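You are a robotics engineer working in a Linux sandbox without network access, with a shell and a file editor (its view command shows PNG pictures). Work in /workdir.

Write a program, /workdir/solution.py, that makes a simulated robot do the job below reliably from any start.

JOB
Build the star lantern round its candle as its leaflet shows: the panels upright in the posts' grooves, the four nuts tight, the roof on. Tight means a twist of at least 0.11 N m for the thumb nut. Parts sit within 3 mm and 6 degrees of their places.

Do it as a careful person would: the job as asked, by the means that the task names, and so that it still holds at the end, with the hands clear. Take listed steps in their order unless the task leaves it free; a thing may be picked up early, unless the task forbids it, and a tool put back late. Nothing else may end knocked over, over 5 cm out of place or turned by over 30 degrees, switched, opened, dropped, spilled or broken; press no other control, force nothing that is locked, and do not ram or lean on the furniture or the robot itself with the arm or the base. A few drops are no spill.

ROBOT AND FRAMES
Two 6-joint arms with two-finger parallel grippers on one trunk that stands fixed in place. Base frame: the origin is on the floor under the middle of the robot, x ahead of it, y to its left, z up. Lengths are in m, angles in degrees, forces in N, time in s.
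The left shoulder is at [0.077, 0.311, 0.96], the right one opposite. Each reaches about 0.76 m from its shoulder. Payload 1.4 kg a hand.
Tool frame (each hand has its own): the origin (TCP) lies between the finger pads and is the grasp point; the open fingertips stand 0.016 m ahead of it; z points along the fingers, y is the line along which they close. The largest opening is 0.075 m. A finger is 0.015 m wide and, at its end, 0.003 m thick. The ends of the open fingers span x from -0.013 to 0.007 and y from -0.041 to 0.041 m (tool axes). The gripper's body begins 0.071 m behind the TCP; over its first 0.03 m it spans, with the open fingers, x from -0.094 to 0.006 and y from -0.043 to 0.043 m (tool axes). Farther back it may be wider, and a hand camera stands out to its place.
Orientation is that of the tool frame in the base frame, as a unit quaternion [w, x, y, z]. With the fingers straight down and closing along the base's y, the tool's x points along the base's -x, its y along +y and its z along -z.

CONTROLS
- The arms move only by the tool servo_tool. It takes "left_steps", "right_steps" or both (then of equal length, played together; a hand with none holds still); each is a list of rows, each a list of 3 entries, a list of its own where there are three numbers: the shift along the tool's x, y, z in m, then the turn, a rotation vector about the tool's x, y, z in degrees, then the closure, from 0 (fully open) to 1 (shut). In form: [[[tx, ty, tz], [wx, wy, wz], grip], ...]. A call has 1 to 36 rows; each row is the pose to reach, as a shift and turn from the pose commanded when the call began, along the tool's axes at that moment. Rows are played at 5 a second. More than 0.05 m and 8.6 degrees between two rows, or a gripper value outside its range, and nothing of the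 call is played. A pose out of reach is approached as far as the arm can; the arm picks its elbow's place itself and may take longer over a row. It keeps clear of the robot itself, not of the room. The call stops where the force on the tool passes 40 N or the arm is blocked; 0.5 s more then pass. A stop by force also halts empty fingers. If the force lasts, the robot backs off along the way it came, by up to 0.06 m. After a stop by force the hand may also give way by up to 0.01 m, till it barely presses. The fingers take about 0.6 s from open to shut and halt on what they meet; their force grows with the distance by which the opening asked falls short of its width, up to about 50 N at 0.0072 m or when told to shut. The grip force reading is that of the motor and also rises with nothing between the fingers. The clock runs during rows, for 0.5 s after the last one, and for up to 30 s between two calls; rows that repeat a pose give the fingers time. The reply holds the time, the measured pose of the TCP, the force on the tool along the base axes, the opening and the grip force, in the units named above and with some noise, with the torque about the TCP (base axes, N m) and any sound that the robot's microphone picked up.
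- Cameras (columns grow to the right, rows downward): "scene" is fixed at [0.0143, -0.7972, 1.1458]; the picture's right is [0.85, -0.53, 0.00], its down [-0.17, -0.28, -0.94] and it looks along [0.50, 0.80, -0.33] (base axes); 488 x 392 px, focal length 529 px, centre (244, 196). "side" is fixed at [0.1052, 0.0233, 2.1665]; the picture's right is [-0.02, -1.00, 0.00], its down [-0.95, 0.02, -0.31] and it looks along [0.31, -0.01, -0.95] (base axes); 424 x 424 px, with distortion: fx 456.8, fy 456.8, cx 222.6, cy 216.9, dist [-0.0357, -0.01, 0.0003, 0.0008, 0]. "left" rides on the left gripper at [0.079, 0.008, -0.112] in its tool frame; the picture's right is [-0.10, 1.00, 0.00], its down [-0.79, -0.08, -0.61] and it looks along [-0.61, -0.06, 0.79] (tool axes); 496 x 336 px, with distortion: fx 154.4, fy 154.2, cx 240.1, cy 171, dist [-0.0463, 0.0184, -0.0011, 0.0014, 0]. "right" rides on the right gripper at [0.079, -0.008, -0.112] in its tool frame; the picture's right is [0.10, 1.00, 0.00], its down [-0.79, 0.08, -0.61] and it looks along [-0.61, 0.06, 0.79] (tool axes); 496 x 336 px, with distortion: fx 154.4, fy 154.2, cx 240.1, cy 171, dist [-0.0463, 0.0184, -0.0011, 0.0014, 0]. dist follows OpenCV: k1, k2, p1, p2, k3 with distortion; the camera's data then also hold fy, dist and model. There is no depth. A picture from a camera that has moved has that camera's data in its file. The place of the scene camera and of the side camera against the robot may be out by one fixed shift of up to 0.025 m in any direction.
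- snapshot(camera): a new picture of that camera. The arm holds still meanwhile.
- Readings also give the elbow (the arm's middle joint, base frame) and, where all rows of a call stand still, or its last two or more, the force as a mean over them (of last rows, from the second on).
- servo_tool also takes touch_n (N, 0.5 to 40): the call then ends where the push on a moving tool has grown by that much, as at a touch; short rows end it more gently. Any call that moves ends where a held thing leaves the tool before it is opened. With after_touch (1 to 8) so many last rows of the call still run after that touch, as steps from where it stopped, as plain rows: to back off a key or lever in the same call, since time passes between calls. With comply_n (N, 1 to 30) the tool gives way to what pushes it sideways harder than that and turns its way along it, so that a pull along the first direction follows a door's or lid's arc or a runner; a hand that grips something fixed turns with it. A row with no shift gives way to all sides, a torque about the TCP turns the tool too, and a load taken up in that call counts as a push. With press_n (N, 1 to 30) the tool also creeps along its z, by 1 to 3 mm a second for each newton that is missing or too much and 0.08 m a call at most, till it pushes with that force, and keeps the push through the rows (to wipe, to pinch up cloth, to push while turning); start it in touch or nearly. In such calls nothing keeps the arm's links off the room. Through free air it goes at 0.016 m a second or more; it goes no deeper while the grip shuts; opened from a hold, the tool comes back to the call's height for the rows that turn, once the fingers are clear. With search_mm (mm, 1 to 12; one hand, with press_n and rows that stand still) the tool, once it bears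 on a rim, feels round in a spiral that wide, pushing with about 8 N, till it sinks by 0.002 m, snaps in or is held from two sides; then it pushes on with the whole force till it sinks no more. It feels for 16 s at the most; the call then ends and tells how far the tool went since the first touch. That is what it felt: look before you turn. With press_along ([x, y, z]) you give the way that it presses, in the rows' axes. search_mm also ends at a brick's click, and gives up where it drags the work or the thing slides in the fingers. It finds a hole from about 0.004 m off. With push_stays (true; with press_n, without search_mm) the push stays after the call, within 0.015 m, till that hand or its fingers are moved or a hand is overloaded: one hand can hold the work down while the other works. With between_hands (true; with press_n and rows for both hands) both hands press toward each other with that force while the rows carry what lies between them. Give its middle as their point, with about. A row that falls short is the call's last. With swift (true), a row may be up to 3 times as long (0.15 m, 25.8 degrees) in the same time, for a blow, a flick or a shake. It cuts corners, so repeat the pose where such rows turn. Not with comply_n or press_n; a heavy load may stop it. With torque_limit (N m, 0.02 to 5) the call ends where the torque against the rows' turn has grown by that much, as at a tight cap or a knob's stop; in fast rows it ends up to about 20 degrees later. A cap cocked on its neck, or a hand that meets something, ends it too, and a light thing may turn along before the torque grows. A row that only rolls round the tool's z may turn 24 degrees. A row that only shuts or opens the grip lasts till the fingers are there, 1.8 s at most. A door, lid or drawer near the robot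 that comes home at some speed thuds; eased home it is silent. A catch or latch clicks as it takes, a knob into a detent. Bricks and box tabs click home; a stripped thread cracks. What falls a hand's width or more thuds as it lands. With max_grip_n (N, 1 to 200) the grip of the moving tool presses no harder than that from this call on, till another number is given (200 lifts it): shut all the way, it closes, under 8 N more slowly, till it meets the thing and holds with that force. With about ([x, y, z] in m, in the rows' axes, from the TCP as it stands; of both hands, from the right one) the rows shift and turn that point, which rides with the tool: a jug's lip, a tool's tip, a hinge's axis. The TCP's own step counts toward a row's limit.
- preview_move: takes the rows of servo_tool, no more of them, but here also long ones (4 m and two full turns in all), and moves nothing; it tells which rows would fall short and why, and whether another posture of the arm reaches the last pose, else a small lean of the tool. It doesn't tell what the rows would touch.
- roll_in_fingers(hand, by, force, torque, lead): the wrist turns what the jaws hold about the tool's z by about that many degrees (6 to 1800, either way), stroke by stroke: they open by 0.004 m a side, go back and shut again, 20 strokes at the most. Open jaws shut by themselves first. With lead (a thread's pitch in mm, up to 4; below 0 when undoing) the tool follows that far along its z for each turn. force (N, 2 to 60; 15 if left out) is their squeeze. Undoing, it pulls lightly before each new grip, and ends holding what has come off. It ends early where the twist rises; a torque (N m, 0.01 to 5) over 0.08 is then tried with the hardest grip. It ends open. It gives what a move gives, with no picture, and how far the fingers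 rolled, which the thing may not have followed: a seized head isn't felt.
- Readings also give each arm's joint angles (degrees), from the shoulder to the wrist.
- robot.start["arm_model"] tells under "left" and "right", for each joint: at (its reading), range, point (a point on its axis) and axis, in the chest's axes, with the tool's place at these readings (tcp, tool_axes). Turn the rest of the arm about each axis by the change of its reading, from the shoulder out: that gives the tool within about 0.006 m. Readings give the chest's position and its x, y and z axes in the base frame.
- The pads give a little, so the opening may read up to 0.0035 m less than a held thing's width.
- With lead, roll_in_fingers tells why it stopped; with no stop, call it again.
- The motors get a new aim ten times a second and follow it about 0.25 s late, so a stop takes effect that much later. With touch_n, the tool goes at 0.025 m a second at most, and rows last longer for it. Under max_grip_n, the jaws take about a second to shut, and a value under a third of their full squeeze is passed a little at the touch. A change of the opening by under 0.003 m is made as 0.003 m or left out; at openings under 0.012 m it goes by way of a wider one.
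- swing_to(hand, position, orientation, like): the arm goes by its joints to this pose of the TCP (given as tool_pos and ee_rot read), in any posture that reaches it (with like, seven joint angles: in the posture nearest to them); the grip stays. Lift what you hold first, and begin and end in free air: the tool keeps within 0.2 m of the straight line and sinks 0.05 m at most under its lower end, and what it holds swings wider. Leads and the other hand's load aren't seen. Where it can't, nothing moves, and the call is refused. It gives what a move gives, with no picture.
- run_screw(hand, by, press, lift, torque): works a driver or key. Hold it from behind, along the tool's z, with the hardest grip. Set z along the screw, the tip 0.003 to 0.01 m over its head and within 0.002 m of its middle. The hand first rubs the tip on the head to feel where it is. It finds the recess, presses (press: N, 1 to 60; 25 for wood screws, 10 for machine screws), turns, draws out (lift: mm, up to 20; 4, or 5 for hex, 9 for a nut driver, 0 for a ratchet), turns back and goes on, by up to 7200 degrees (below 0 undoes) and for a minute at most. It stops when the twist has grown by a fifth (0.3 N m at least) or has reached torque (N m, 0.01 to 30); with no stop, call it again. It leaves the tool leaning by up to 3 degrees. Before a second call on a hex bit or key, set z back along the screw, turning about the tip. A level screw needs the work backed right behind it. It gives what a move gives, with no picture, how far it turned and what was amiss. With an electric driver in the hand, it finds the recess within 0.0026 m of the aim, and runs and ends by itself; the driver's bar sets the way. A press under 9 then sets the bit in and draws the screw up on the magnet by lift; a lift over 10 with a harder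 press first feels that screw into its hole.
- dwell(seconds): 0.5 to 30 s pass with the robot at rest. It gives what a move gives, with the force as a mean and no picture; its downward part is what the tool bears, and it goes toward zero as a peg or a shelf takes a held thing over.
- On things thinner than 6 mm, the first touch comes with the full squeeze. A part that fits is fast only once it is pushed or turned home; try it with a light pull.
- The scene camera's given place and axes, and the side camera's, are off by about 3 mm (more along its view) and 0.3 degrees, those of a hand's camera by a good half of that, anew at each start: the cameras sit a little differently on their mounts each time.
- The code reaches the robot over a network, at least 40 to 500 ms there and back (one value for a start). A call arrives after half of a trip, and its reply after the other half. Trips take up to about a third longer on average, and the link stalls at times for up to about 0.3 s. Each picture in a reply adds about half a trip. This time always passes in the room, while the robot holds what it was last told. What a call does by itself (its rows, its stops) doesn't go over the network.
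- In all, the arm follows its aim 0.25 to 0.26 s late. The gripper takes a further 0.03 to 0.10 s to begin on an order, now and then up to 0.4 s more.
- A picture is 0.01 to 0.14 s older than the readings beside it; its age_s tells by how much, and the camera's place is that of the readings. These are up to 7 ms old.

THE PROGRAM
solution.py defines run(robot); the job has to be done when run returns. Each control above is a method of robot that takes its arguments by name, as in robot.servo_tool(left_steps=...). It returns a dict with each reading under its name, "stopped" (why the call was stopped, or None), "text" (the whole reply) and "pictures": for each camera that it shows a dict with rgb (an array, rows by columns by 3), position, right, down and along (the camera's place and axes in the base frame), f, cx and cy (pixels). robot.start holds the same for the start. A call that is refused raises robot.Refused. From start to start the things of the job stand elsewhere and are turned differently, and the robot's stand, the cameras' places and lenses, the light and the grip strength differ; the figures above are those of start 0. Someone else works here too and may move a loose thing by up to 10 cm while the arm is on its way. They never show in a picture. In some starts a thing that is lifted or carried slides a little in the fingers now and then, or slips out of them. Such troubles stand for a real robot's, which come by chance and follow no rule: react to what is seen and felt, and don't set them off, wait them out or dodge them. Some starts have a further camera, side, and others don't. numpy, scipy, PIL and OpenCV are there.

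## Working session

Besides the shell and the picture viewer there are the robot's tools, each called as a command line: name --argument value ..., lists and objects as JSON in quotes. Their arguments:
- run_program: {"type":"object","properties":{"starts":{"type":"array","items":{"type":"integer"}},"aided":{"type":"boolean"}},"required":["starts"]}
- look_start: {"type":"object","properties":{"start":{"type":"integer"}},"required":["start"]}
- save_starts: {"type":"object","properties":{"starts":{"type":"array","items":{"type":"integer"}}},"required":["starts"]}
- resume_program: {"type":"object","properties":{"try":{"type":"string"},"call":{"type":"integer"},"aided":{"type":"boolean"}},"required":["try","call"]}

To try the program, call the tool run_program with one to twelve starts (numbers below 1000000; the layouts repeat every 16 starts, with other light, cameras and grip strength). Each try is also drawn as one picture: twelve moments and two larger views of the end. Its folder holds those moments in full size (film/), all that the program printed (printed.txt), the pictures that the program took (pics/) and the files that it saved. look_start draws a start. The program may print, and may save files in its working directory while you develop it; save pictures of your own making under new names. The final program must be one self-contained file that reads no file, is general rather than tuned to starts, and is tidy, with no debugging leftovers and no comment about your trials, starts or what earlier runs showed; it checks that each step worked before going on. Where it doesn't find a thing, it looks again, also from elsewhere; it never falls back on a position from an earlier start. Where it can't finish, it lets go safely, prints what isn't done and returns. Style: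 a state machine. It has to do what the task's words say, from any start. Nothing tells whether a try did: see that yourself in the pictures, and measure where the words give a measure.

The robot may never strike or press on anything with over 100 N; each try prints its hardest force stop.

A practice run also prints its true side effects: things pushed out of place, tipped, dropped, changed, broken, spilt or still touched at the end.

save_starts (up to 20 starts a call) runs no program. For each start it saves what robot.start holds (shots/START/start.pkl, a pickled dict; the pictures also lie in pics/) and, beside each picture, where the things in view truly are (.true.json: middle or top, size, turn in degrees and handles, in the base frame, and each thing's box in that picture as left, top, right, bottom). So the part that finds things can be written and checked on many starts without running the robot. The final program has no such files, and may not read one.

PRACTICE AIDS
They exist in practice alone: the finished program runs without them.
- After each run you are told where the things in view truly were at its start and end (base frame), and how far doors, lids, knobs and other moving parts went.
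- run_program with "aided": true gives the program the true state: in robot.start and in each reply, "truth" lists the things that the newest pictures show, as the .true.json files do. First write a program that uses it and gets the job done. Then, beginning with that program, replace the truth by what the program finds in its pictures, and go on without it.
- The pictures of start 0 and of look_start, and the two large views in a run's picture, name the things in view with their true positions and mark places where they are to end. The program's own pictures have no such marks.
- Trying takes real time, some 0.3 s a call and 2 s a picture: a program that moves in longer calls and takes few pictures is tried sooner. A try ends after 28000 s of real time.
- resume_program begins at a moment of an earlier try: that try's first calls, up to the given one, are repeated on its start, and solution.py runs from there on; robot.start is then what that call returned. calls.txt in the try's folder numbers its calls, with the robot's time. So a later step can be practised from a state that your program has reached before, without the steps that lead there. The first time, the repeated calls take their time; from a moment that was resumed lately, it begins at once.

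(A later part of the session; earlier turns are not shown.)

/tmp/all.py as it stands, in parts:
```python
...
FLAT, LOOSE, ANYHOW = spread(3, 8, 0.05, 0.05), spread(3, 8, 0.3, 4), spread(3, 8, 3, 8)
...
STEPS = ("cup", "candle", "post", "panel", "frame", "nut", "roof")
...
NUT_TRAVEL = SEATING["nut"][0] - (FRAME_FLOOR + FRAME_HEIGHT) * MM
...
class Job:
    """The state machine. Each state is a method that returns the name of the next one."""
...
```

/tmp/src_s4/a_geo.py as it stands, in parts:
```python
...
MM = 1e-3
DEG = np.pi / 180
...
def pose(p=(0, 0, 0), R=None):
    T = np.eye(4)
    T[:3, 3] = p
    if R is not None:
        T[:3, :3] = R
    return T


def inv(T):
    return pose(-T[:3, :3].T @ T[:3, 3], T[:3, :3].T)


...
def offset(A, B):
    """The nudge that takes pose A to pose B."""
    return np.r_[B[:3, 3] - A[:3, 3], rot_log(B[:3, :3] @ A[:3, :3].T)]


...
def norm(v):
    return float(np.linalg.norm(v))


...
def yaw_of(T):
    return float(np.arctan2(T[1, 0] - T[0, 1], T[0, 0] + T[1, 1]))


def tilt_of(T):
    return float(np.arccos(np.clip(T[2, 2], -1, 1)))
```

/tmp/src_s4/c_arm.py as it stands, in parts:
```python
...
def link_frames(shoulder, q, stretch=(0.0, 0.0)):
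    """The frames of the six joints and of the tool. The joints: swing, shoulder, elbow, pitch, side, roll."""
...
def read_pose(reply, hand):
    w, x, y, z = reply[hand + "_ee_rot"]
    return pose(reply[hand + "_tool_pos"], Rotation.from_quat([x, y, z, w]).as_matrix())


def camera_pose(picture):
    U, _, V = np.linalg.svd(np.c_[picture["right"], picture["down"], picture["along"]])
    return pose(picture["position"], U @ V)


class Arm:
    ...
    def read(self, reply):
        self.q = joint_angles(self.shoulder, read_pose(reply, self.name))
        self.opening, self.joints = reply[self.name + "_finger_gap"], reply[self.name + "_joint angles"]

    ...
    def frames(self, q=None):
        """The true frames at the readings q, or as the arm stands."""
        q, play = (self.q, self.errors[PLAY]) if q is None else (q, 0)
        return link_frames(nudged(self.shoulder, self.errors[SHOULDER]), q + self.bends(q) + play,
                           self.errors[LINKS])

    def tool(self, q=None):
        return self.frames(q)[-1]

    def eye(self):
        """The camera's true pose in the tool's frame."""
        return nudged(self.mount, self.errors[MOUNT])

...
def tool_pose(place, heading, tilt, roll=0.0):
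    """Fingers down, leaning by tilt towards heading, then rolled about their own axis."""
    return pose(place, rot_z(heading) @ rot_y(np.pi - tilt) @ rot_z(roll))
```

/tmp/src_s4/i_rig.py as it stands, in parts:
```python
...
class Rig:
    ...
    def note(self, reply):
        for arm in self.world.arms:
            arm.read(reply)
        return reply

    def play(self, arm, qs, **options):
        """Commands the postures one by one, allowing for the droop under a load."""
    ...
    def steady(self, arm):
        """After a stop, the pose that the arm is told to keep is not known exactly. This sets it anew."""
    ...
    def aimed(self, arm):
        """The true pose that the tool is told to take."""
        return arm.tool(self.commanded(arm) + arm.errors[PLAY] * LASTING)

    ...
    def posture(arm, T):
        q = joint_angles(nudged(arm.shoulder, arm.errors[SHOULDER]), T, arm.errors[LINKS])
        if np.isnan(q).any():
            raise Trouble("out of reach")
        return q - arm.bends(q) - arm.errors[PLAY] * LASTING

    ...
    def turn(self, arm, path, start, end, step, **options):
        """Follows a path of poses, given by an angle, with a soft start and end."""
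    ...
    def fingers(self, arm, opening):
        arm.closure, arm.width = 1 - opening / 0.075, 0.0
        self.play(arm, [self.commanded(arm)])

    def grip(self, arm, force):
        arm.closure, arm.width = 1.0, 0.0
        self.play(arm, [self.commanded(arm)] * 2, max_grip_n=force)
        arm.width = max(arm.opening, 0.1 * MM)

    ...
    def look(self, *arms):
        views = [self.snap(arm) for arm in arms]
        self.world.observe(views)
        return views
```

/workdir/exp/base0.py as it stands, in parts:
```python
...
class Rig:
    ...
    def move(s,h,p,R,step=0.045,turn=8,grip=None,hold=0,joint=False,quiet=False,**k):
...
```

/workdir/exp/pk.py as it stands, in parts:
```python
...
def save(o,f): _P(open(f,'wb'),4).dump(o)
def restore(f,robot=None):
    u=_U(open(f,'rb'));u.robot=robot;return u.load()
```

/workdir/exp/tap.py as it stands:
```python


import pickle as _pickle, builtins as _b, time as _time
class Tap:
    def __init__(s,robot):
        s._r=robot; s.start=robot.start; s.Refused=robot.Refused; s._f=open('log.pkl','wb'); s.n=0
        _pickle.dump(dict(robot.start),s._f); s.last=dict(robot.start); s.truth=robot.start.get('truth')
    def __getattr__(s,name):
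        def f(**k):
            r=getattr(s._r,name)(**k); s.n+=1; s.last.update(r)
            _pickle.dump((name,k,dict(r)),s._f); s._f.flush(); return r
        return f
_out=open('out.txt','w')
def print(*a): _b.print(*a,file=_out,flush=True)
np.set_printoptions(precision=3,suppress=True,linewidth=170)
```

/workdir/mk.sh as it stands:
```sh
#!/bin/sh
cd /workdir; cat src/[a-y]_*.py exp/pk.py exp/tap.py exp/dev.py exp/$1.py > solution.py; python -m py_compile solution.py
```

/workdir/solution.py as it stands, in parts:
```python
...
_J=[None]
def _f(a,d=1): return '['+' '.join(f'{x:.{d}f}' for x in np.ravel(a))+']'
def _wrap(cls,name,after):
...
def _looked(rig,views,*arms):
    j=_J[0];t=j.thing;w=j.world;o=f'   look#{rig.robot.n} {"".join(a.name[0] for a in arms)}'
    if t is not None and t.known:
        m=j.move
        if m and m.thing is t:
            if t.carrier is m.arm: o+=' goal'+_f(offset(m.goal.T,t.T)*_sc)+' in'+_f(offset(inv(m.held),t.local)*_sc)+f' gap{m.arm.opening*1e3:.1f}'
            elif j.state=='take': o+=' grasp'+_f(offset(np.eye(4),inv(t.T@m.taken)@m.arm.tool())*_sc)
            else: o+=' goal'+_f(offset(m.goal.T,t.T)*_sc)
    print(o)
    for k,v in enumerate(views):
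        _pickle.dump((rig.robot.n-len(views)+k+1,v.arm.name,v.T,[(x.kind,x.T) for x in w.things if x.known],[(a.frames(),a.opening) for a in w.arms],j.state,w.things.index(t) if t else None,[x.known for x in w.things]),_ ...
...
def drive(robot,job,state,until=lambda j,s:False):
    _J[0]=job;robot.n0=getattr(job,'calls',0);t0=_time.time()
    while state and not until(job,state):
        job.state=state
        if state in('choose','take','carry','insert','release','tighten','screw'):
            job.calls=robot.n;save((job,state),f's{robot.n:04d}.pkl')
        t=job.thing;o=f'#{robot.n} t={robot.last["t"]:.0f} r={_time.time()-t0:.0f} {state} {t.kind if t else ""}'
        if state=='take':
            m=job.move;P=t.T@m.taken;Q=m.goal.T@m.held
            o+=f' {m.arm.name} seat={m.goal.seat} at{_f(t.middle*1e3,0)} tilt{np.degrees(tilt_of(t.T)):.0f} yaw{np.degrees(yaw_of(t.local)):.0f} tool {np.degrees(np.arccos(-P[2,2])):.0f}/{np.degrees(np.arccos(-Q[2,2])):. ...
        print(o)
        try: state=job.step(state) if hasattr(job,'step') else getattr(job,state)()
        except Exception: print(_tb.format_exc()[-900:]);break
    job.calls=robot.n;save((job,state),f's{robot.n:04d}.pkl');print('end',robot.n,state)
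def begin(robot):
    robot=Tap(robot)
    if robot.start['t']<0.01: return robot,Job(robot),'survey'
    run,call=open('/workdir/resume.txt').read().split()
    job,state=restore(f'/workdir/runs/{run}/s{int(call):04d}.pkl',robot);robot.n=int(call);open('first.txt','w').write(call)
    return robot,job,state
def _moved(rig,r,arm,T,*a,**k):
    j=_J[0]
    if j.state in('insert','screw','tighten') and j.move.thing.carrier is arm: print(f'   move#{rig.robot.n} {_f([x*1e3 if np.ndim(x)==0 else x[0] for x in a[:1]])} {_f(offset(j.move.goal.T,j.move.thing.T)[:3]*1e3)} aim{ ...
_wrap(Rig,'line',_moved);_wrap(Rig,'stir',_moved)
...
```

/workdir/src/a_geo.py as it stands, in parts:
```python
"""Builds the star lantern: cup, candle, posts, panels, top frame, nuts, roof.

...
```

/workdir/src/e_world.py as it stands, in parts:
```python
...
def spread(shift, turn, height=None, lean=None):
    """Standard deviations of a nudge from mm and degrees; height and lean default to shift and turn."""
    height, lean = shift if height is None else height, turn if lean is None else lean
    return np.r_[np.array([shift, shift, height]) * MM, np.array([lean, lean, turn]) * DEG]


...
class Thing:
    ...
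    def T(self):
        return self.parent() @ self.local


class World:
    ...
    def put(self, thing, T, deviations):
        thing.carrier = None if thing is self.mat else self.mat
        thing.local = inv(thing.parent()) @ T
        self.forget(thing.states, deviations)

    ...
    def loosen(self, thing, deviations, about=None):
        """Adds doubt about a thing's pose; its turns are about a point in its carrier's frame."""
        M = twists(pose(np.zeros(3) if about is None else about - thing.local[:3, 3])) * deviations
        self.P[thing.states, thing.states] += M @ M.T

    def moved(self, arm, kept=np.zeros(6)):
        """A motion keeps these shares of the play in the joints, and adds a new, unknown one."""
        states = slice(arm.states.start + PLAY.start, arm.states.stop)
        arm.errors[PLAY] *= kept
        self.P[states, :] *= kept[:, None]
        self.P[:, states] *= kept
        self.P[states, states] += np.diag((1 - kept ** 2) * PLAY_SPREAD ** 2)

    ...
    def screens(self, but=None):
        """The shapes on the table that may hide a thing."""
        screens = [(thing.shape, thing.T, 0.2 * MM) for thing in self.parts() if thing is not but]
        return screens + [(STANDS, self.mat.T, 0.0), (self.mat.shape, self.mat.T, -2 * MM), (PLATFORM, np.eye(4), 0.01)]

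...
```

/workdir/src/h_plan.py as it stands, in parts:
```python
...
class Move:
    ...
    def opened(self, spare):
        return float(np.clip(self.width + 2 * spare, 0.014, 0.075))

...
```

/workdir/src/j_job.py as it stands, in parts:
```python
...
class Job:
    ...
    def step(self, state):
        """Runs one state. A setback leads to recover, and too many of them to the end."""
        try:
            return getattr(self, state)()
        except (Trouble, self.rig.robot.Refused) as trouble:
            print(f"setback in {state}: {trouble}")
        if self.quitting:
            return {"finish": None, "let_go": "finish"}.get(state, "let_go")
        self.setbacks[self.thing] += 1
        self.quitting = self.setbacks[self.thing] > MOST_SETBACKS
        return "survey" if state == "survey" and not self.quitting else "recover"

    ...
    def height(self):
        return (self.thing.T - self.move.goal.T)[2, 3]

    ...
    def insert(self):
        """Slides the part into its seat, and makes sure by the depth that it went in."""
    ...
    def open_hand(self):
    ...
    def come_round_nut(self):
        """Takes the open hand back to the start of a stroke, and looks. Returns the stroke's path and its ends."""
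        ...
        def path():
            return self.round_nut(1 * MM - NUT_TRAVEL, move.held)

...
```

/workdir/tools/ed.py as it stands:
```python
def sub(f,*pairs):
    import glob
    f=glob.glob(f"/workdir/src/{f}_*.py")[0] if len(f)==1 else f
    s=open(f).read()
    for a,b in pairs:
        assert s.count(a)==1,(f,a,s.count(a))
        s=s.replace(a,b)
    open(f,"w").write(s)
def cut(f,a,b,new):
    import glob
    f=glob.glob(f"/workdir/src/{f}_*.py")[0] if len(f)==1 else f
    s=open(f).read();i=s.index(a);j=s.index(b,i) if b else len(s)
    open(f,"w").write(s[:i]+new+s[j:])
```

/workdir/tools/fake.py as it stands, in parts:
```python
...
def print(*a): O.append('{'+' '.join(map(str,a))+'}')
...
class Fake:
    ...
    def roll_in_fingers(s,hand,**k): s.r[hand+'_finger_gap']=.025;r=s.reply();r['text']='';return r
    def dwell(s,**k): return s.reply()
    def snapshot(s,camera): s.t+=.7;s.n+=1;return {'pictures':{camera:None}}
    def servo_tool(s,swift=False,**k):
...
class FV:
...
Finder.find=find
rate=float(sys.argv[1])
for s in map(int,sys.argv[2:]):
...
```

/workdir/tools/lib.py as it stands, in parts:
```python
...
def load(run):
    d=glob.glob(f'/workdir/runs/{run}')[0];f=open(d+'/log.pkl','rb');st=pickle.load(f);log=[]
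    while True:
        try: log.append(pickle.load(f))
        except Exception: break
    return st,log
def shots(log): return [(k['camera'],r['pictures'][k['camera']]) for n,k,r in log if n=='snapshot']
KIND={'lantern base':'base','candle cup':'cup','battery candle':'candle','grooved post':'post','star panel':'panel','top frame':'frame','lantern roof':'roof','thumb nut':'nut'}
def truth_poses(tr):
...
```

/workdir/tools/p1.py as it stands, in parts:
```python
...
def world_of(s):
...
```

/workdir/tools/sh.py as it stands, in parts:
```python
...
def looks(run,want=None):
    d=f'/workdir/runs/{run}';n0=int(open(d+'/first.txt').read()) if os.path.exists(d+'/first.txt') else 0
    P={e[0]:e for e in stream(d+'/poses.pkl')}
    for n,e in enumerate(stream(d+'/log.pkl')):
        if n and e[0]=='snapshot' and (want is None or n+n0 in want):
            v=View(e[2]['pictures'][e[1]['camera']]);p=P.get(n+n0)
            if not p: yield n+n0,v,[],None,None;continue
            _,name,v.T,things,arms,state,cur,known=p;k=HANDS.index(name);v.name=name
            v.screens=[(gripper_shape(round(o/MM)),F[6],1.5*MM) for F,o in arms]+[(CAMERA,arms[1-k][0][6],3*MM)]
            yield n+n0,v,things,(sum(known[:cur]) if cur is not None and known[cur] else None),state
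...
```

```bash
cd /workdir && cat > /tmp/e4.py <<'EOF'
import sys;sys.path.insert(0,'/workdir/tools')
from ed import sub,cut
sub('h',("first[grasps.tilt != 0] = np.nan","first[(grasps.taken[:, 2, 2] > -0.999) | (grasps.cost > 2)] = np.nan"),
("self.taken, self.held, self.width, self.cost, self.ahead, self.tilt = map","self.taken, self.held, self.width, self.cost, self.ahead = map"),
("(slant / 5) ** 2, ahead * MM, tilt))","(slant / 5) ** 2, ahead * MM))"))
sub('j',("move.held, move.parting = move.taken, move.opened(5 * MM)","move.held, move.parting = NUT_GRIP, move.opened(5 * MM)"),
("TABLE_WINDOW =","NUT_GRIP = tool_pose((0, 0, 18 * MM), 0, 0) @ pose((MM, 0, 0))\nTABLE_WINDOW ="))
EOF
python /tmp/e4.py && export OMP_NUM_THREADS=1 OPENBLAS_NUM_THREADS=1 && rm -f /tmp/fk*; (timeout 570 python tools/fake.py 0.03 0 1 2 3 4 5 6 7 > /tmp/fa.txt 2>&1 & timeout 570 python tools/fake.py 0.03 8 9 10 11 12 13 14 15 > /tmp/fb.txt 2>&1; wait; cat /tmp/fa.txt /tmp/fb.txt | sed -E 's/\([0-9]+\/[0-9]+\)//g; s/setback in //g; s/ <228>//g')
```

```text
0 nut~L STOP {take: stop} nut~L STOP {take: stop} STOP {inspect: stop} base~R @415,124,-0 cup0L cand0L post0L post1L STOP {take: stop} post2L STOP {insert: stop} STOP {recover: stop} post3L post2L SLIP tilt0 {carry: slip} post~L post1L STOP {inspect: stop} post2L pane0L pane3Ls3 pane2LE34 STOP {insert: stop} pane1LE35 fram0R nut~R STOP {inspect: stop} nut0L STOP {take: stop} nut~R nut0L STOP {take: stop} nut0L nut~R STOP {take: stop} nut~R nut3L nut1L nut2L SLIP tilt0 {thread: slip} STOP {inspect: stop} nut2L roof0R STOP {align: stop} {the lantern is built} | t=2093 n=894 cpu=80 mem=213
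1 base~L STOP {put: stop} @418,139,2 cup0L cand0L post0L SLIP tilt90 {insert: slip} nut~L STOP {take: stop} nut~L {plan: no way to move the base} [3] {plan: no way to move the base} [4] post3R post0L post~L post1L STOP {align: stop} STOP {release: stop} post2L STOP {take: stop} post2L pane0L pane2L STOP {take: stop} pane3Ls3 SLIP tilt90 {align: slip} pane2Ls6 STOP {take: stop} pane2LE35 pane1LE35 SLIP tilt90 {align: slip} {plan: no way to move the panel} [12] {plan: no way to move the panel} [13] {plan: no way to move the panel} [14] {plan: no way to move the panel} [15] {plan: no way to move the panel} [16] {plan: no way to move the panel} [17] {plan: no way to move the panel} [18] {plan: no way to move the panel} [19] {plan: no way to move the panel} [20] {plan: no way to move the panel} [21] {plan: no way to move the panel} [22] {plan: no way to move the panel} [23] {plan: no way to move the panel} [24] {plan: no way to move the panel} [25] {not done: 2 panel, 1 frame, 4 nut, 1 roof} | t=1328 n=536 cpu=57 mem=213
2 base~L @365,18,0 cup0L cand~L cand0L post3L STOP {take: stop} post3L STOP {inspect: stop} STOP {inspect: stop} post0L SLIP tilt90 {carry: slip} post2L post~L STOP {carry: stop} post0L post1L STOP {release: stop} pane2L STOP {inspect: stop} pane3L pane0L pane1Ls6 STOP {release: stop} fram0R nut0L nut3R nut1R STOP {screw: stop} STOP {recover: stop} nut~R nut2L SLIP tilt0 {take: slip} nut2L SLIP tilt90 {carry: slip} STOP {search: stop} nut1R STOP {screw: stop} nut~L STOP {take: stop} nut~L nut~L nut2L roof0R STOP {take: stop} roof0R {the lantern is built} | t=2084 n=873 cpu=89 mem=216
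3 cup~L base~L STOP {take: stop} base~L @367,67,1 cup0L cand0L post0L post1L SLIP tilt0 {insert: slip} post1L post3L post2L STOP {take: stop} post2L SLIP tilt0 {insert: slip} STOP {inspect: stop} post~L post2L STOP {take: stop} pane0L STOP {inspect: stop} pane3L pane1L STOP {take: stop} pane1L STOP {inspect: stop} pane2Ls6 STOP {release: stop} STOP {inspect: stop} fram0R nut1R STOP {release: stop} nut~R nut0L nut~R nut3L STOP {screw: stop} nut~R nut2L STOP roof0R STOP {take: stop} roof0R STOP {take: stop} roof0R {the lantern is built} | t=2043 n=879 cpu=43 mem=216
4 cand~L base~L @411,127,0 cup0L cand0L post1L post2L post0L SLIP tilt90 {insert: slip} post~L post0L post3L SLIP tilt90 {align: slip} STOP {recover: stop} post~R post3L pane1L pane3L STOP {release: stop} pane0Ls6 pane2LE35 fram0R STOP {carry: stop} nut2L STOP {thread: stop} STOP {release: stop} nut~L STOP {take: stop} nut~L STOP {inspect: stop} nut~R STOP {release: stop} nut1L nut~L STOP {release: stop} nut0L nut3L STOP {thread: stop} roof0R STOP {insert: stop} STOP {release: stop} {the lantern is built} | t=2062 n=869 cpu=51 mem=216
5 cup~L cand~L nut~L STOP {take: stop} STOP {inspect: stop} nut~R STOP {inspect: stop} base~L @415,136,-0 cup0L cand0L SLIP tilt0 {insert: slip} cand0L STOP {align: stop} post0L STOP {take: stop} post0L post1L STOP {take: stop} post1L SLIP tilt90 {insert: slip} STOP {recover: stop} post3L post2L STOP {align: stop} STOP {release: stop} post~R post1L pane0L STOP {take: stop} pane0L SLIP tilt90 {insert: slip} pane0Ls3 pane2Ls6 pane1LE35 SLIP tilt90 {take: slip} STOP {recover: stop} {plan: no way to move the panel} [15] {plan: no way to move the panel} [16] {plan: no way to move the panel} [17] {plan: no way to move the panel} [18] {plan: no way to move the panel} [19] {plan: no way to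 move the panel} [20] {plan: no way to move the panel} [21] {plan: no way to move the panel} [22] {plan: no way to move the panel} [23] {plan: no way to move the panel} [24] STOP {inspect: stop} {plan: no way to move the panel} [26] {plan: no way to move the panel} [27] {not done: 2 panel, 1 frame, 4 nut, 1 roof} | t=1471 n=610 cpu=42 mem=216
6 cand~L STOP {release: stop} base~L @415,138,-0 cup0L cand0L STOP {take: stop} cand0L post1L post2L post0L post3L STOP {release: stop} pane1L pane0Ls3 pane3LE34 pane2LE35 fram0R nut0L nut1L SLIP tilt90 {thread: slip} {plan: no way to move the nut} [4] nut~R nut1L nut~R STOP {release: stop} STOP {search: stop} {plan: no way to move the nut} [7] {plan: no way to move the nut} [8] {plan: no way to move the nut} [9] {plan: no way to move the nut} [10] {plan: no way to move the nut} [11] {plan: no way to move the nut} [12] {plan: no way to move the nut} [13] {not done: 2 nut, 1 roof} | t=1467 n=625 cpu=200 mem=216
8 base~R @357,22,0 cup0L STOP {align: stop} cand0R post1L post2R post0L SLIP tilt90 {insert: slip} STOP {search: stop} STOP {inspect: stop} post0R STOP {align: stop} post3L pane0L pane1L STOP {take: stop} pane1L pane2L SLIP tilt90 {insert: slip} pane2Ls6 {plan: no way to move the panel} [7] {plan: no way to move the panel} [8] {plan: no way to move the panel} [9] {plan: no way to move the panel} [10] {plan: no way to move the panel} [11] {plan: no way to move the panel} [12] {plan: no way to move the panel} [13] {plan: no way to move the panel} [14] {not done: 1 panel, 1 frame, 4 nut, 1 roof} | t=1025 n=449 cpu=25 mem=209
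9 base~L STOP {take: stop} STOP {release: stop} @412,120,-1 cup0L cand0L post1L SLIP tilt90 {take: slip} STOP {search: stop} post2L post1L SLIP tilt90 {insert: slip} post~L post1L post0L post3L pane1L pane0Ls3 pane3LE34 STOP {align: stop} pane2LE35 SLIP tilt90 {take: slip} {plan: no way to move the panel} [7] {plan: no way to move the panel} [8] {plan: no way to move the panel} [9] {plan: no way to move the panel} [10] {plan: no way to move the panel} [11] {plan: no way to move the panel} [12] {plan: no way to move the panel} [13] {plan: no way to move the panel} [14] {not done: 1 panel, 1 frame, 4 nut, 1 roof} | t=1040 n=456 cpu=25 mem=212
10 cup~L cand~L base~L @409,128,1 cup0L cand0L post0L post3L STOP {take: stop} STOP {recover: stop} post3L post2L post1L STOP {take: stop} STOP {search: stop} post1L STOP {take: stop} pane0L pane3L pane2Ls6 pane1LE35 STOP {take: stop} pane1LE35 fram0R nut0L STOP {screw: stop} nut1L STOP {screw: stop} STOP nut~R STOP {take: stop} nut~R nut3L STOP {screw: stop} STOP {recover: stop} STOP {search: stop} nut~R SLIP tilt0 {put: slip} nut3L nut2L STOP {screw: stop} STOP {inspect: stop} roof0R {the lantern is built} | t=1873 n=821 cpu=48 mem=225
11 cup~L STOP {take: stop} cup~L base~L @265,12,-0 cup0L STOP {inspect: stop} cand0R STOP {insert: stop} STOP {release: stop} STOP {recover: stop} post3L post2L post1L post0L pane3L STOP {release: stop} pane2L pane1L STOP {release: stop} pane0L fram0R STOP {take: stop} fram0R nut1L nut2L STOP {take: stop} nut2L SLIP tilt180 {take: slip} nut~L STOP {take: stop} {plan: no way to move the nut} [11] nut2L SLIP tilt90 {thread: slip} nut~L STOP {take: stop} nut~L STOP {take: stop} nut~R nut3L {plan: no way to move the nut} [15] {plan: no way to move the nut} [16] nut~R nut~L SLIP tilt0 {carry: slip} nut2L STOP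 {take: stop} nut2L STOP {thread: stop} STOP {recover: stop} {plan: no way to move the nut} [21] {plan: no way to move the nut} [22] nut2L {plan: no way to move the nut} [23] {plan: no way to move the nut} [24] {plan: no way to move the nut} [25] {not done: 1 nut, 1 roof} | t=1911 n=827 cpu=165 mem=225
12 base~R STOP {release: stop} @359,-7,1 cup0L cand0L STOP {take: stop} cand0L post0L post1L post3L SLIP tilt90 {insert: slip} STOP {recover: stop} post3L post~R STOP {take: stop} post~L post2L STOP {take: stop} post2R STOP {insert: stop} pane0L STOP {inspect: stop} pane3L pane2L pane1Ls6 STOP {inspect: stop} fram0R STOP {release: stop} nut0L nut1R nut2R STOP {screw: stop} STOP {screw: stop} STOP {release: stop} nut~R nut3L SLIP tilt180 {thread: slip} nut~R nut~L SLIP tilt180 {take: slip} nut~L nut~L nut~L nut~L STOP {take: stop} nut~L STOP {release: stop} nut~L STOP {take: stop} {not done: 1 nut, 1 roof} | t=2043 n=886 cpu=94 mem=225
13 nut~L STOP {take: stop} nut~L base~R @365,62,0 cup0R STOP {inspect: stop} cand0L post0L post1L post3L post2L pane0L STOP {take: stop} pane0L STOP {inspect: stop} pane3L pane1Ls3 pane2Ls6 fram0R SLIP tilt0 {align: slip} {plan: no way to move the frame} [5] {plan: no way to move the frame} [6] {plan: no way to move the frame} [7] {plan: no way to move the frame} [8] {plan: no way to move the frame} [9] {plan: no way to move the frame} [10] {plan: no way to move the frame} [11] {plan: no way to move the frame} [12] {not done: 1 frame, 4 nut, 1 roof} | t=1040 n=455 cpu=73 mem=225
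14 cand~L base~R @407,130,0 STOP {inspect: stop} cup0L cand0L post2L SLIP tilt90 {align: slip} STOP {inspect: stop} {plan: no way to move the base} [3] {plan: no way to move the base} [4] post2L post3L STOP {take: stop} post0L STOP {take: stop} post1L SLIP tilt90 {insert: slip} STOP {search: stop} post1L SLIP tilt0 {insert: slip} STOP {inspect: stop} post3L SLIP tilt0 {insert: slip} STOP {search: stop} post1L post~L SLIP tilt90 {put: slip} post0L post3L pane2L SLIP tilt90 {insert: slip} pane0LE36 STOP {align: stop} SLIP tilt90 {align: slip} pane2L STOP {release: stop} pane0Ls6 pane3LE35 {plan: no way to move the panel} [18] {plan: no way to move the panel} [19] {plan: no way to move the panel} [20] {plan: no way to move the panel} [21] {plan: no way to move the panel} [22] {plan: no way to move the panel} [23] {not done: 1 panel, 1 frame, 4 nut, 1 roof} | t=1593 n=662 cpu=48 mem=225
15 base~L @419,151,1 STOP {inspect: stop} cup0L cand0L STOP {release: stop} post0L post1L STOP {align: stop} post3L SLIP tilt90 {insert: slip} STOP {search: stop} post3L STOP {align: stop} post2L pane0L pane3Ls3 pane2LE35 STOP {insert: stop} pane1LE35 fram0R SLIP tilt0 {insert: slip} STOP {recover: stop} fram0L STOP {release: stop} nut1L STOP {screw: stop} nut~R STOP {take: stop} nut~R nut0L STOP {thread: stop} nut~R nut3L STOP {take: stop} nut3L nut~R nut~R nut2L roof0R SLIP tilt125 {take: slip} STOP {inspect: stop} {plan: no way to move the roof} [16] {plan: no way to move the roof} [17] {plan: no way to move the roof} [18] {plan: no way to move the roof} [19] {plan: no way to move the roof} [20] {plan: no way to move the roof} [21] {plan: no way to move the roof} [22] {not done: 1 roof} | t=1973 n=847 cpu=77 mem=225
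```

```bash
cd /workdir && cat > exp/dev.py <<'EOF'


import os as _os, traceback as _tb
_sc=np.array([1e3]*3+[57.3]*3)
_KIND={'lantern base':'base','candle cup':'cup','battery candle':'candle','grooved post':'post','star panel':'panel','top frame':'frame','lantern roof':'roof','thumb nut':'nut'}
_J=[None];_merit=merit
_START=int(_os.getcwd().split('start')[-1].split('_')[0].split('/')[0]) if 'start' in _os.getcwd() else -1
def _f(a,d=1): return '['+' '.join(f'{x:.{d}f}' for x in np.ravel(a))+']'
def _wrap(cls,name,after):
    f=getattr(cls,name)
    def g(self,*a,**k):
        r=f(self,*a,**k);after(self,r,*a,**k);return r
    setattr(cls,name,g)
_poses=open('poses.pkl','wb')
def _true(robot,t):
    L=[x for x in robot.last.get('truth') or [] if _KIND.get(x['name'])==t.kind]
    if not L: return ''
    x=min(L,key=lambda x:norm(x['centre']-t.middle))
    return f' T:{t.kind}{_f(np.array(x["centre"])*1e3,0)} yaw{x["yaw"]} tilt{x["tilt"]} z{x["foot_top_z"]}' if norm(x['centre']-t.middle)<.04 else f' T:{t.kind}?'
def _looked(rig,views,*arms):
    j=_J[0];t=j.thing;w=j.world;o=f'   look#{rig.robot.n} {"".join(a.name[0] for a in arms)}'
    if t is not None and t.known:
        m=j.move
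        if m and m.thing is t and m.goal.carrier.known:
            if t.carrier is m.arm: o+=' goal'+_f(offset(m.goal.T,t.T)*_sc)+' in'+_f(offset(inv(m.held),t.local)*_sc)+f' gap{m.arm.opening*1e3:.1f}'
            elif j.state=='take': o+=' grasp'+_f(offset(np.eye(4),inv(t.T@m.taken)@m.arm.tool())*_sc)
            else: o+=' goal'+_f(offset(m.goal.T,t.T)*_sc)
        o+=' m'+_f(_merit(views,t.shape,t.T,w.screens(t))[1:],2)+_true(rig.robot,t)
        if j.state in('screw','tighten','thread') and w.base.known: o+=f' base{_f(w.base.T[:2,3]*1e3)} {np.degrees(yaw_of(w.base.T)):.1f}'
    print(o)
    for k,v in enumerate(views):
        _pickle.dump((rig.robot.n-len(views)+k+1,v.arm.name,v.T,[(x.kind,x.T) for x in w.things if x.known],[(a.frames(),a.opening) for a in w.arms],j.state,w.things.index(t) if t else None,[x.known for x in w.things]),_poses);_poses.flush()
_wrap(Rig,'look',_looked)
def drive(robot,job,state,until=lambda j,s:False):
    _J[0]=job;t0=_time.time();last=None
    while state and not until(job,state):
        job.state=state
        if state in('choose','take','carry','insert','release','tighten','thread','recover') or (state=='screw' and last!=state):
            job.calls=robot.n;save((job,state),f's{robot.n:04d}.pkl')
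        t=job.thing;o=f'#{robot.n} t={robot.last["t"]:.0f} r={_time.time()-t0:.0f} cpu={_time.process_time():.0f} {state} {t.kind if t else ""}';last=state
        if state=='take':
            m=job.move;P=t.T@m.taken;Q=m.goal.T@m.held
            o+=f' {m.arm.name} seat={m.goal.seat} at{_f(t.middle*1e3,0)} tilt{np.degrees(tilt_of(t.T)):.0f} yaw{np.degrees(yaw_of(t.local)):.0f} tool {np.degrees(np.arccos(min(-P[2,2],1))):.0f}/{np.degrees(np.arccos(min(-Q[2,2],1))):.0f} slant{np.degrees(norm(offset(m.taken,m.held)[3:])):.0f} open{m.opening*1e3:.0f} stop{m.stop*1e3:.0f}'
        print(o)
        try: state=job.step(state)
        except Exception: print('CRASH',_tb.format_exc()[-1200:]);break
    job.calls=robot.n;save((job,state),f's{robot.n:04d}.pkl');print('end',robot.n,state)
def begin(robot):
    robot=Tap(robot)
    if robot.start['t']<0.01: return robot,Job(robot),'orient'
    run,call=open('/workdir/resume.txt').read().split()
    job,state=restore(f'/workdir/runs/{run}/s{int(call):04d}.pkl',robot);robot.n=int(call);open('first.txt','w').write(call)
    return robot,job,state
def _moved(rig,r,arm,T,*a,**k):
    j=_J[0]
    if j.state in('insert','thread') and j.move.thing.carrier is arm: print(f'   move#{rig.robot.n} {_f([x*1e3 if np.ndim(x)==0 else x[0] for x in a[:1]])} {_f(offset(j.move.goal.T,j.move.thing.T)[:3]*1e3)} aim{_f(offset(rig.aimed(arm),arm.tool())[:3]*1e3)} F{_f(rig.robot.last[arm.name+"_contact_force"],0)}')
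_wrap(Rig,'line',_moved);_wrap(Rig,'stir',_moved)
EOF
cat > exp/r2.py <<'EOF'
_seats=seats;ALLOW={}
def seats(world,kind): return [g for g in _seats(world,kind) if g.seat in ALLOW.get(kind,range(4))]
def _say(job,tag):
    arm=job.move.arm;r=job.rig.robot.last;lag=offset(arm.aim,read_pose(r,arm.name))*_sc
    print(f'     {tag}#{job.rig.robot.n} stop={r["stopped"]} M{_f(r[arm.name+"_moment"],2)} F{_f(r[arm.name+"_contact_force"],0)} roll{np.degrees(arm.q[5]):.1f} lag{_f(lag)} gap{arm.opening*1e3:.1f} grip{r[arm.name+"_grip_force"]}')
def _round(job):
    global merit
    f=merit;merit=lambda *a:(lambda m:(m[0],m[1]+.5,m[2]))(f(*a))
    try: return job.come_round_nut()
    finally: merit=f
def lab(job):
    rig,move=job.rig,job.move;arm=move.arm;R=rig.robot;mode=job.modes.pop(0) if job.modes else 'own';stops=0;H=[]
    for stroke in range(26 if mode!='rif' else 7):
        path,first,last=_round(job);H.append(job.height());print(f'  {mode} stroke {stroke} h={job.height()*1e3:.2f} range {np.degrees(first):.0f} {np.degrees(last):.0f}')
        if stops>=2 or (len(H)>9 and H[-9]-H[-1]<.4*MM) or H[-1]<-NUT_TRAVEL-4*MM: break
        if mode=='rif':
            rig.turn(arm,path,first,max(first,(first+last)/2-30*DEG),22*DEG)
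            try: r=rig.note(R.roll_in_fingers(hand=arm.name,by=900,force=15,torque=0.16,lead=0.7));print('     TEXT',r['text'].replace('\n',' | ')[:900]);print('     keys',[k for k in r if k not in R.start]);stops+=bool(r['stopped'])
            except R.Refused as e: print('REFUSED',e);mode='own';continue
            arm.aim,arm.adrift=read_pose(r,arm.name),True;job.world.moved(arm);_say(job,'rif');rig.steady(arm);_say(job,'steady');rig.fingers(arm,move.parting)
        else:
            rig.grip(arm,12);_say(job,'grip')
            try: rig.turn(arm,path,first,last,14*DEG,torque_limit=0.08)
            except Stopped: stops+=1;print('     TEXT',R.last['text'].replace('\n',' | ')[:500])
            _say(job,'turn');job.open_hand()
    if mode!='rif':
        path,first,last=_round(job);rig.grip(arm,200);_say(job,'hard');a=first
        try:
            if mode=='lim':
                for lim in (.12,.18):
                    try: rig.play(arm,[rig.posture(arm,path(a+k*2.5*DEG)) for k in range(1,37)],torque_limit=lim)
                    except Stopped: print('     TEXT',R.last['text'].replace('\n',' | ')[:500])
                    _say(job,f'lim{lim}');rig.note(R.dwell(seconds=1));_say(job,'dwell');rig.look(arm);job.open_hand();path,a,last=_round(job);rig.grip(arm,200);_say(job,'hard')
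            else:
                for k in range(22):
                    rig.play(arm,[rig.posture(arm,path(a+min(i,3)*DEG)) for i in range(1,7)]);a+=3*DEG;_say(job,f'fine{k}')
                    if k%4==3: job.world.loosen(job.world.base,spread(3,3,0,0));rig.look(arm)
                    if abs(R.last[arm.name+'_moment'][2])>.6: break
        except Stopped as e: print('stopped',e)
        job.open_hand();_round(job)
    job.thing.done=True
    return 'release'
Job.screw=lab
PLANS={44:('A',['own','rif']),40:('A',['rif','own']),34:('A',['own']),
       32:('B',['own','rif']),39:('B',['rif','lim']),43:('B',['lim','rif']),45:('B',['rif','own']),47:('B',['own','lim']),
       41:('C',[]),38:('C',[]),35:('C',[]),37:('C',[])}
def run(robot):
    robot,job,state=begin(robot);group,job.modes=PLANS[_START];n=len(job.modes);t0=_time.time();print(_START,group,job.modes)
    global STEPS
    if group=='A': STEPS=('nut','cup','candle','post','panel','frame','roof')
    if group=='B': ALLOW.update(post=(0,2),nut=(0,2))
    def until(j,s):
        w=j.world
        if s=='choose':
            def of(k): return [t for t in w.things if t.kind==k]
            def skip(k,keep):
                if sum(t.done and t.seat is not None for t in of(k))>=keep:
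                    for t in of(k): t.done=True
            skip('nut',n)
            if group=='A': skip('frame',0);skip('roof',0);skip('panel',0);skip('post',1)
            else:
                if _START not in(35,): skip('cup',0)
                skip('candle',0)
                if group=='B': skip('post',2);skip('panel',0)
        return _time.time()-t0>5400 and s in('choose','recover')
    drive(robot,job,state,until)
EOF
./mk.sh r2 && cat runs/013_start25/printed.txt | head
```

```text
(no output)
```

```bash
cd /workdir && cat > tools/fdev.py <<'EOF'
# fdev.py rN start : dry run of the dev build on the fake robot
import sys,os
rn,num=sys.argv[1],int(sys.argv[2]);os.makedirs(f'/tmp/x_start{num}',exist_ok=True);os.chdir(f'/tmp/x_start{num}')
exec(open('/workdir/tools/fake.py').read().split("rate=float(")[0])
for _f in('tap','dev',rn): exec(compile(open(f'/workdir/exp/{_f}.py').read(),_f,'exec'))
st=pickle.load(open(f'/workdir/shots/{num%16}/start.pkl','rb'));R=Fake(st,0,0)
def begin(robot):
    robot=Tap(robot);job=R.job=Job(robot);w=job.world=job.rig.world=world_of(num%16)
    for a in w.arms: a.aim=R.aim[a.name]=link_frames(a.shoulder,a.q)[-1];a.mount=inv(read_pose(st,a.name))@camera_pose(st['pictures'][a.name])
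    for t in [t for t in w.things if not t.known]: w.put(t,w.mat.T@pose((-.1,-.2,0)),FLAT)
    return robot,job,'choose'
Fake.state=property(lambda s:s.job.state);FV.T=np.eye(4)
run(R)
EOF
export OMP_NUM_THREADS=1 OPENBLAS_NUM_THREADS=1; (python tools/fdev.py r2 44 & python tools/fdev.py r2 39; wait); for s in 44 39; do grep -c . /tmp/x_start$s/out.txt; grep -A12 CRASH /tmp/x_start$s/out.txt; grep -E "take|setback|done|built" /tmp/x_start$s/out.txt | cut -c1-130; tail -3 /tmp/x_start$s/out.txt; done
```

```text
19
CRASH Traceback (most recent call last):
  File "dev", line 45, in drive
  File "/workdir/src/j_job.py", line 43, in step
    return getattr(self, state)()
           ~~~~~~~~~~~~~~~~~~~~^^
  File "/workdir/src/j_job.py", line 219, in inspect
    views = self.views_of(landmarks(thing.shape, thing.T), 2, 0.14)
  File "/workdir/src/j_job.py", line 87, in views_of
    views += self.rig.look(arm)
             ~~~~~~~~~~~~~^^^^^
  File "dev", line 12, in g
    Fake.state=property(lambda s:s.job.state);FV.T=np.eye(4)
                             ^^^^^^^^^^^^^^^^^^^^
TypeError: 'str' object is not callable

end 2 inspect
19
CRASH Traceback (most recent call last):
  File "dev", line 45, in drive
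  File "/workdir/src/j_job.py", line 43, in step
    return getattr(self, state)()
           ~~~~~~~~~~~~~~~~~~~~^^
  File "/workdir/src/j_job.py", line 219, in inspect
    views = self.views_of(landmarks(thing.shape, thing.T), 2, 0.14)
  File "/workdir/src/j_job.py", line 87, in views_of
    views += self.rig.look(arm)
             ~~~~~~~~~~~~~^^^^^
  File "dev", line 12, in g
    Fake.state=property(lambda s:s.job.state);FV.T=np.eye(4)
                             ^^^^^^^^^^^^^^^^^^^^
TypeError: 'str' object is not callable

end 2 inspect
```

```bash
cd /workdir && sed -i "s/^for _f in('tap','dev',rn): exec(compile(open(f'\/workdir\/exp\/{_f}.py').read(),_f,'exec'))/for _g in('tap','dev',rn): exec(compile(open(f'\/workdir\/exp\/{_g}.py').read(),_g,'exec'))/" tools/fdev.py && export OMP_NUM_THREADS=1 OPENBLAS_NUM_THREADS=1; (python tools/fdev.py r2 44 & python tools/fdev.py r2 39; wait); for s in 44 39; do grep -c . /tmp/x_start$s/out.txt; grep -A12 CRASH /tmp/x_start$s/out.txt; grep -E "take|setback|done|built" /tmp/x_start$s/out.txt | cut -c1-130; tail -3 /tmp/x_start$s/out.txt; done; grep -A8 "screw" /tmp/x_start39/out.txt | head -30
```

```text
233
#4 t=0 r=1 cpu=2 take base right seat=None at[524 -116 807] tilt0 yaw-171 tool 0/0 slant0 open16 stop0
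#25 t=0 r=4 cpu=4 take nut right seat=2 at[385 -130 757] tilt0 yaw-71 tool 0/0 slant0 open29 stop0
#143 t=0 r=9 cpu=7 take nut right seat=1 at[372 -255 757] tilt0 yaw105 tool 0/0 slant0 open29 stop0
#213 t=0 r=16 cpu=12 take cup left seat=0 at[305 -152 757] tilt0 yaw129 tool 18/18 slant0 open52 stop0
#245 t=0 r=19 cpu=15 take candle left seat=0 at[304 129 774] tilt0 yaw-40 tool 6/6 slant0 open46 stop0
#278 t=0 r=21 cpu=17 take post left seat=0 at[457 102 792] tilt0 yaw-90 tool 6/6 slant0 open32 stop0
the lantern is built
#306 t=0 r=22 cpu=17 finish post
the lantern is built
end 308 None
267
#4 t=0 r=2 cpu=3 take candle left seat=None at[379 152 774] tilt0 yaw-153 tool 0/0 slant0 open46 stop0
#25 t=0 r=11 cpu=11 take nut left seat=None at[363 43 757] tilt0 yaw-113 tool 0/0 slant0 open29 stop0
#47 t=0 r=13 cpu=13 take base left seat=None at[529 13 807] tilt0 yaw155 tool 10/10 slant0 open16 stop0
#69 t=0 r=14 cpu=14 take post left seat=2 at[474 246 792] tilt0 yaw-90 tool 0/0 slant0 open32 stop0
#101 t=0 r=16 cpu=15 take post left seat=0 at[473 186 792] tilt0 yaw0 tool 12/12 slant0 open32 stop0
#134 t=0 r=17 cpu=17 take frame right seat=0 at[553 -236 762] tilt0 yaw-90 tool 6/6 slant0 open48 stop0
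#165 t=0 r=18 cpu=17 take nut left seat=2 at[327 278 756] tilt0 yaw-150 tool 0/0 slant0 open29 stop0
#235 t=0 r=20 cpu=20 take nut left seat=0 at[347 -58 757] tilt0 yaw123 tool 0/0 slant0 open29 stop0
#344 t=0 r=24 cpu=23 take roof right seat=0 at[350 -256 771] tilt0 yaw52 tool 18/18 slant0 open28 stop0
the lantern is built
#370 t=0 r=25 cpu=23 finish roof
the lantern is built
end 372 None
#185 t=0 r=19 cpu=18 screw nut
   look#187 l goal[0.0 0.0 -5.0 0.0 0.0 0.0] m[0.50 0.80] base[380.5 79.1] 74.0
  rif stroke 0 h=-5.00 range -114 114
     TEXT 
     keys []
     rif#189 stop=None M[0.01 0.00 0.02] F[1 -0 1] roll-26.7 lag[0.0 0.0 0.0 0.0 0.0 0.0] gap25.0 grip0.1
     steady#190 stop=None M[0.01 0.00 0.02] F[1 -0 1] roll-26.7 lag[0.0 0.0 0.0 0.0 0.0 0.0] gap25.0 grip0.1
   look#193 l goal[0.0 0.0 -7.0 0.0 0.0 0.0] m[0.50 0.80] base[380.5 79.1] 74.0
  rif stroke 1 h=-7.00 range -114 114
--
#257 t=0 r=22 cpu=21 screw nut
   look#259 l goal[0.0 0.0 -5.0 0.0 0.0 0.0] m[0.50 0.80] base[380.5 79.1] 74.0
  lim stroke 0 h=-5.00 range -114 114
     grip#260 stop=None M[0.01 0.00 0.02] F[1 -0 1] roll-108.7 lag[0.0 0.0 0.0 0.0 -0.0 -0.0] gap16.1 grip0.1
     turn#261 stop=None M[0.01 0.00 0.02] F[1 -0 1] roll108.7 lag[0.0 0.0 0.0 0.0 0.0 -0.0] gap16.1 grip0.1
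   look#265 l goal[0.0 0.0 -7.0 0.0 0.0 0.0] m[0.50 0.80] base[380.5 79.1] 74.0
  lim stroke 1 h=-7.00 range -114 114
     grip#266 stop=None M[0.01 0.00 0.02] F[1 -0 1] roll-108.7 lag[0.0 0.0 0.0 0.0 0.0 -0.0] gap16.1 grip0.1
     turn#267 stop=None M[0.01 0.00 0.02] F[1 -0 1] roll108.7 lag[-0.0 0.0 0.0 0.0 0.0 -0.0] gap16.1 grip0.1
```

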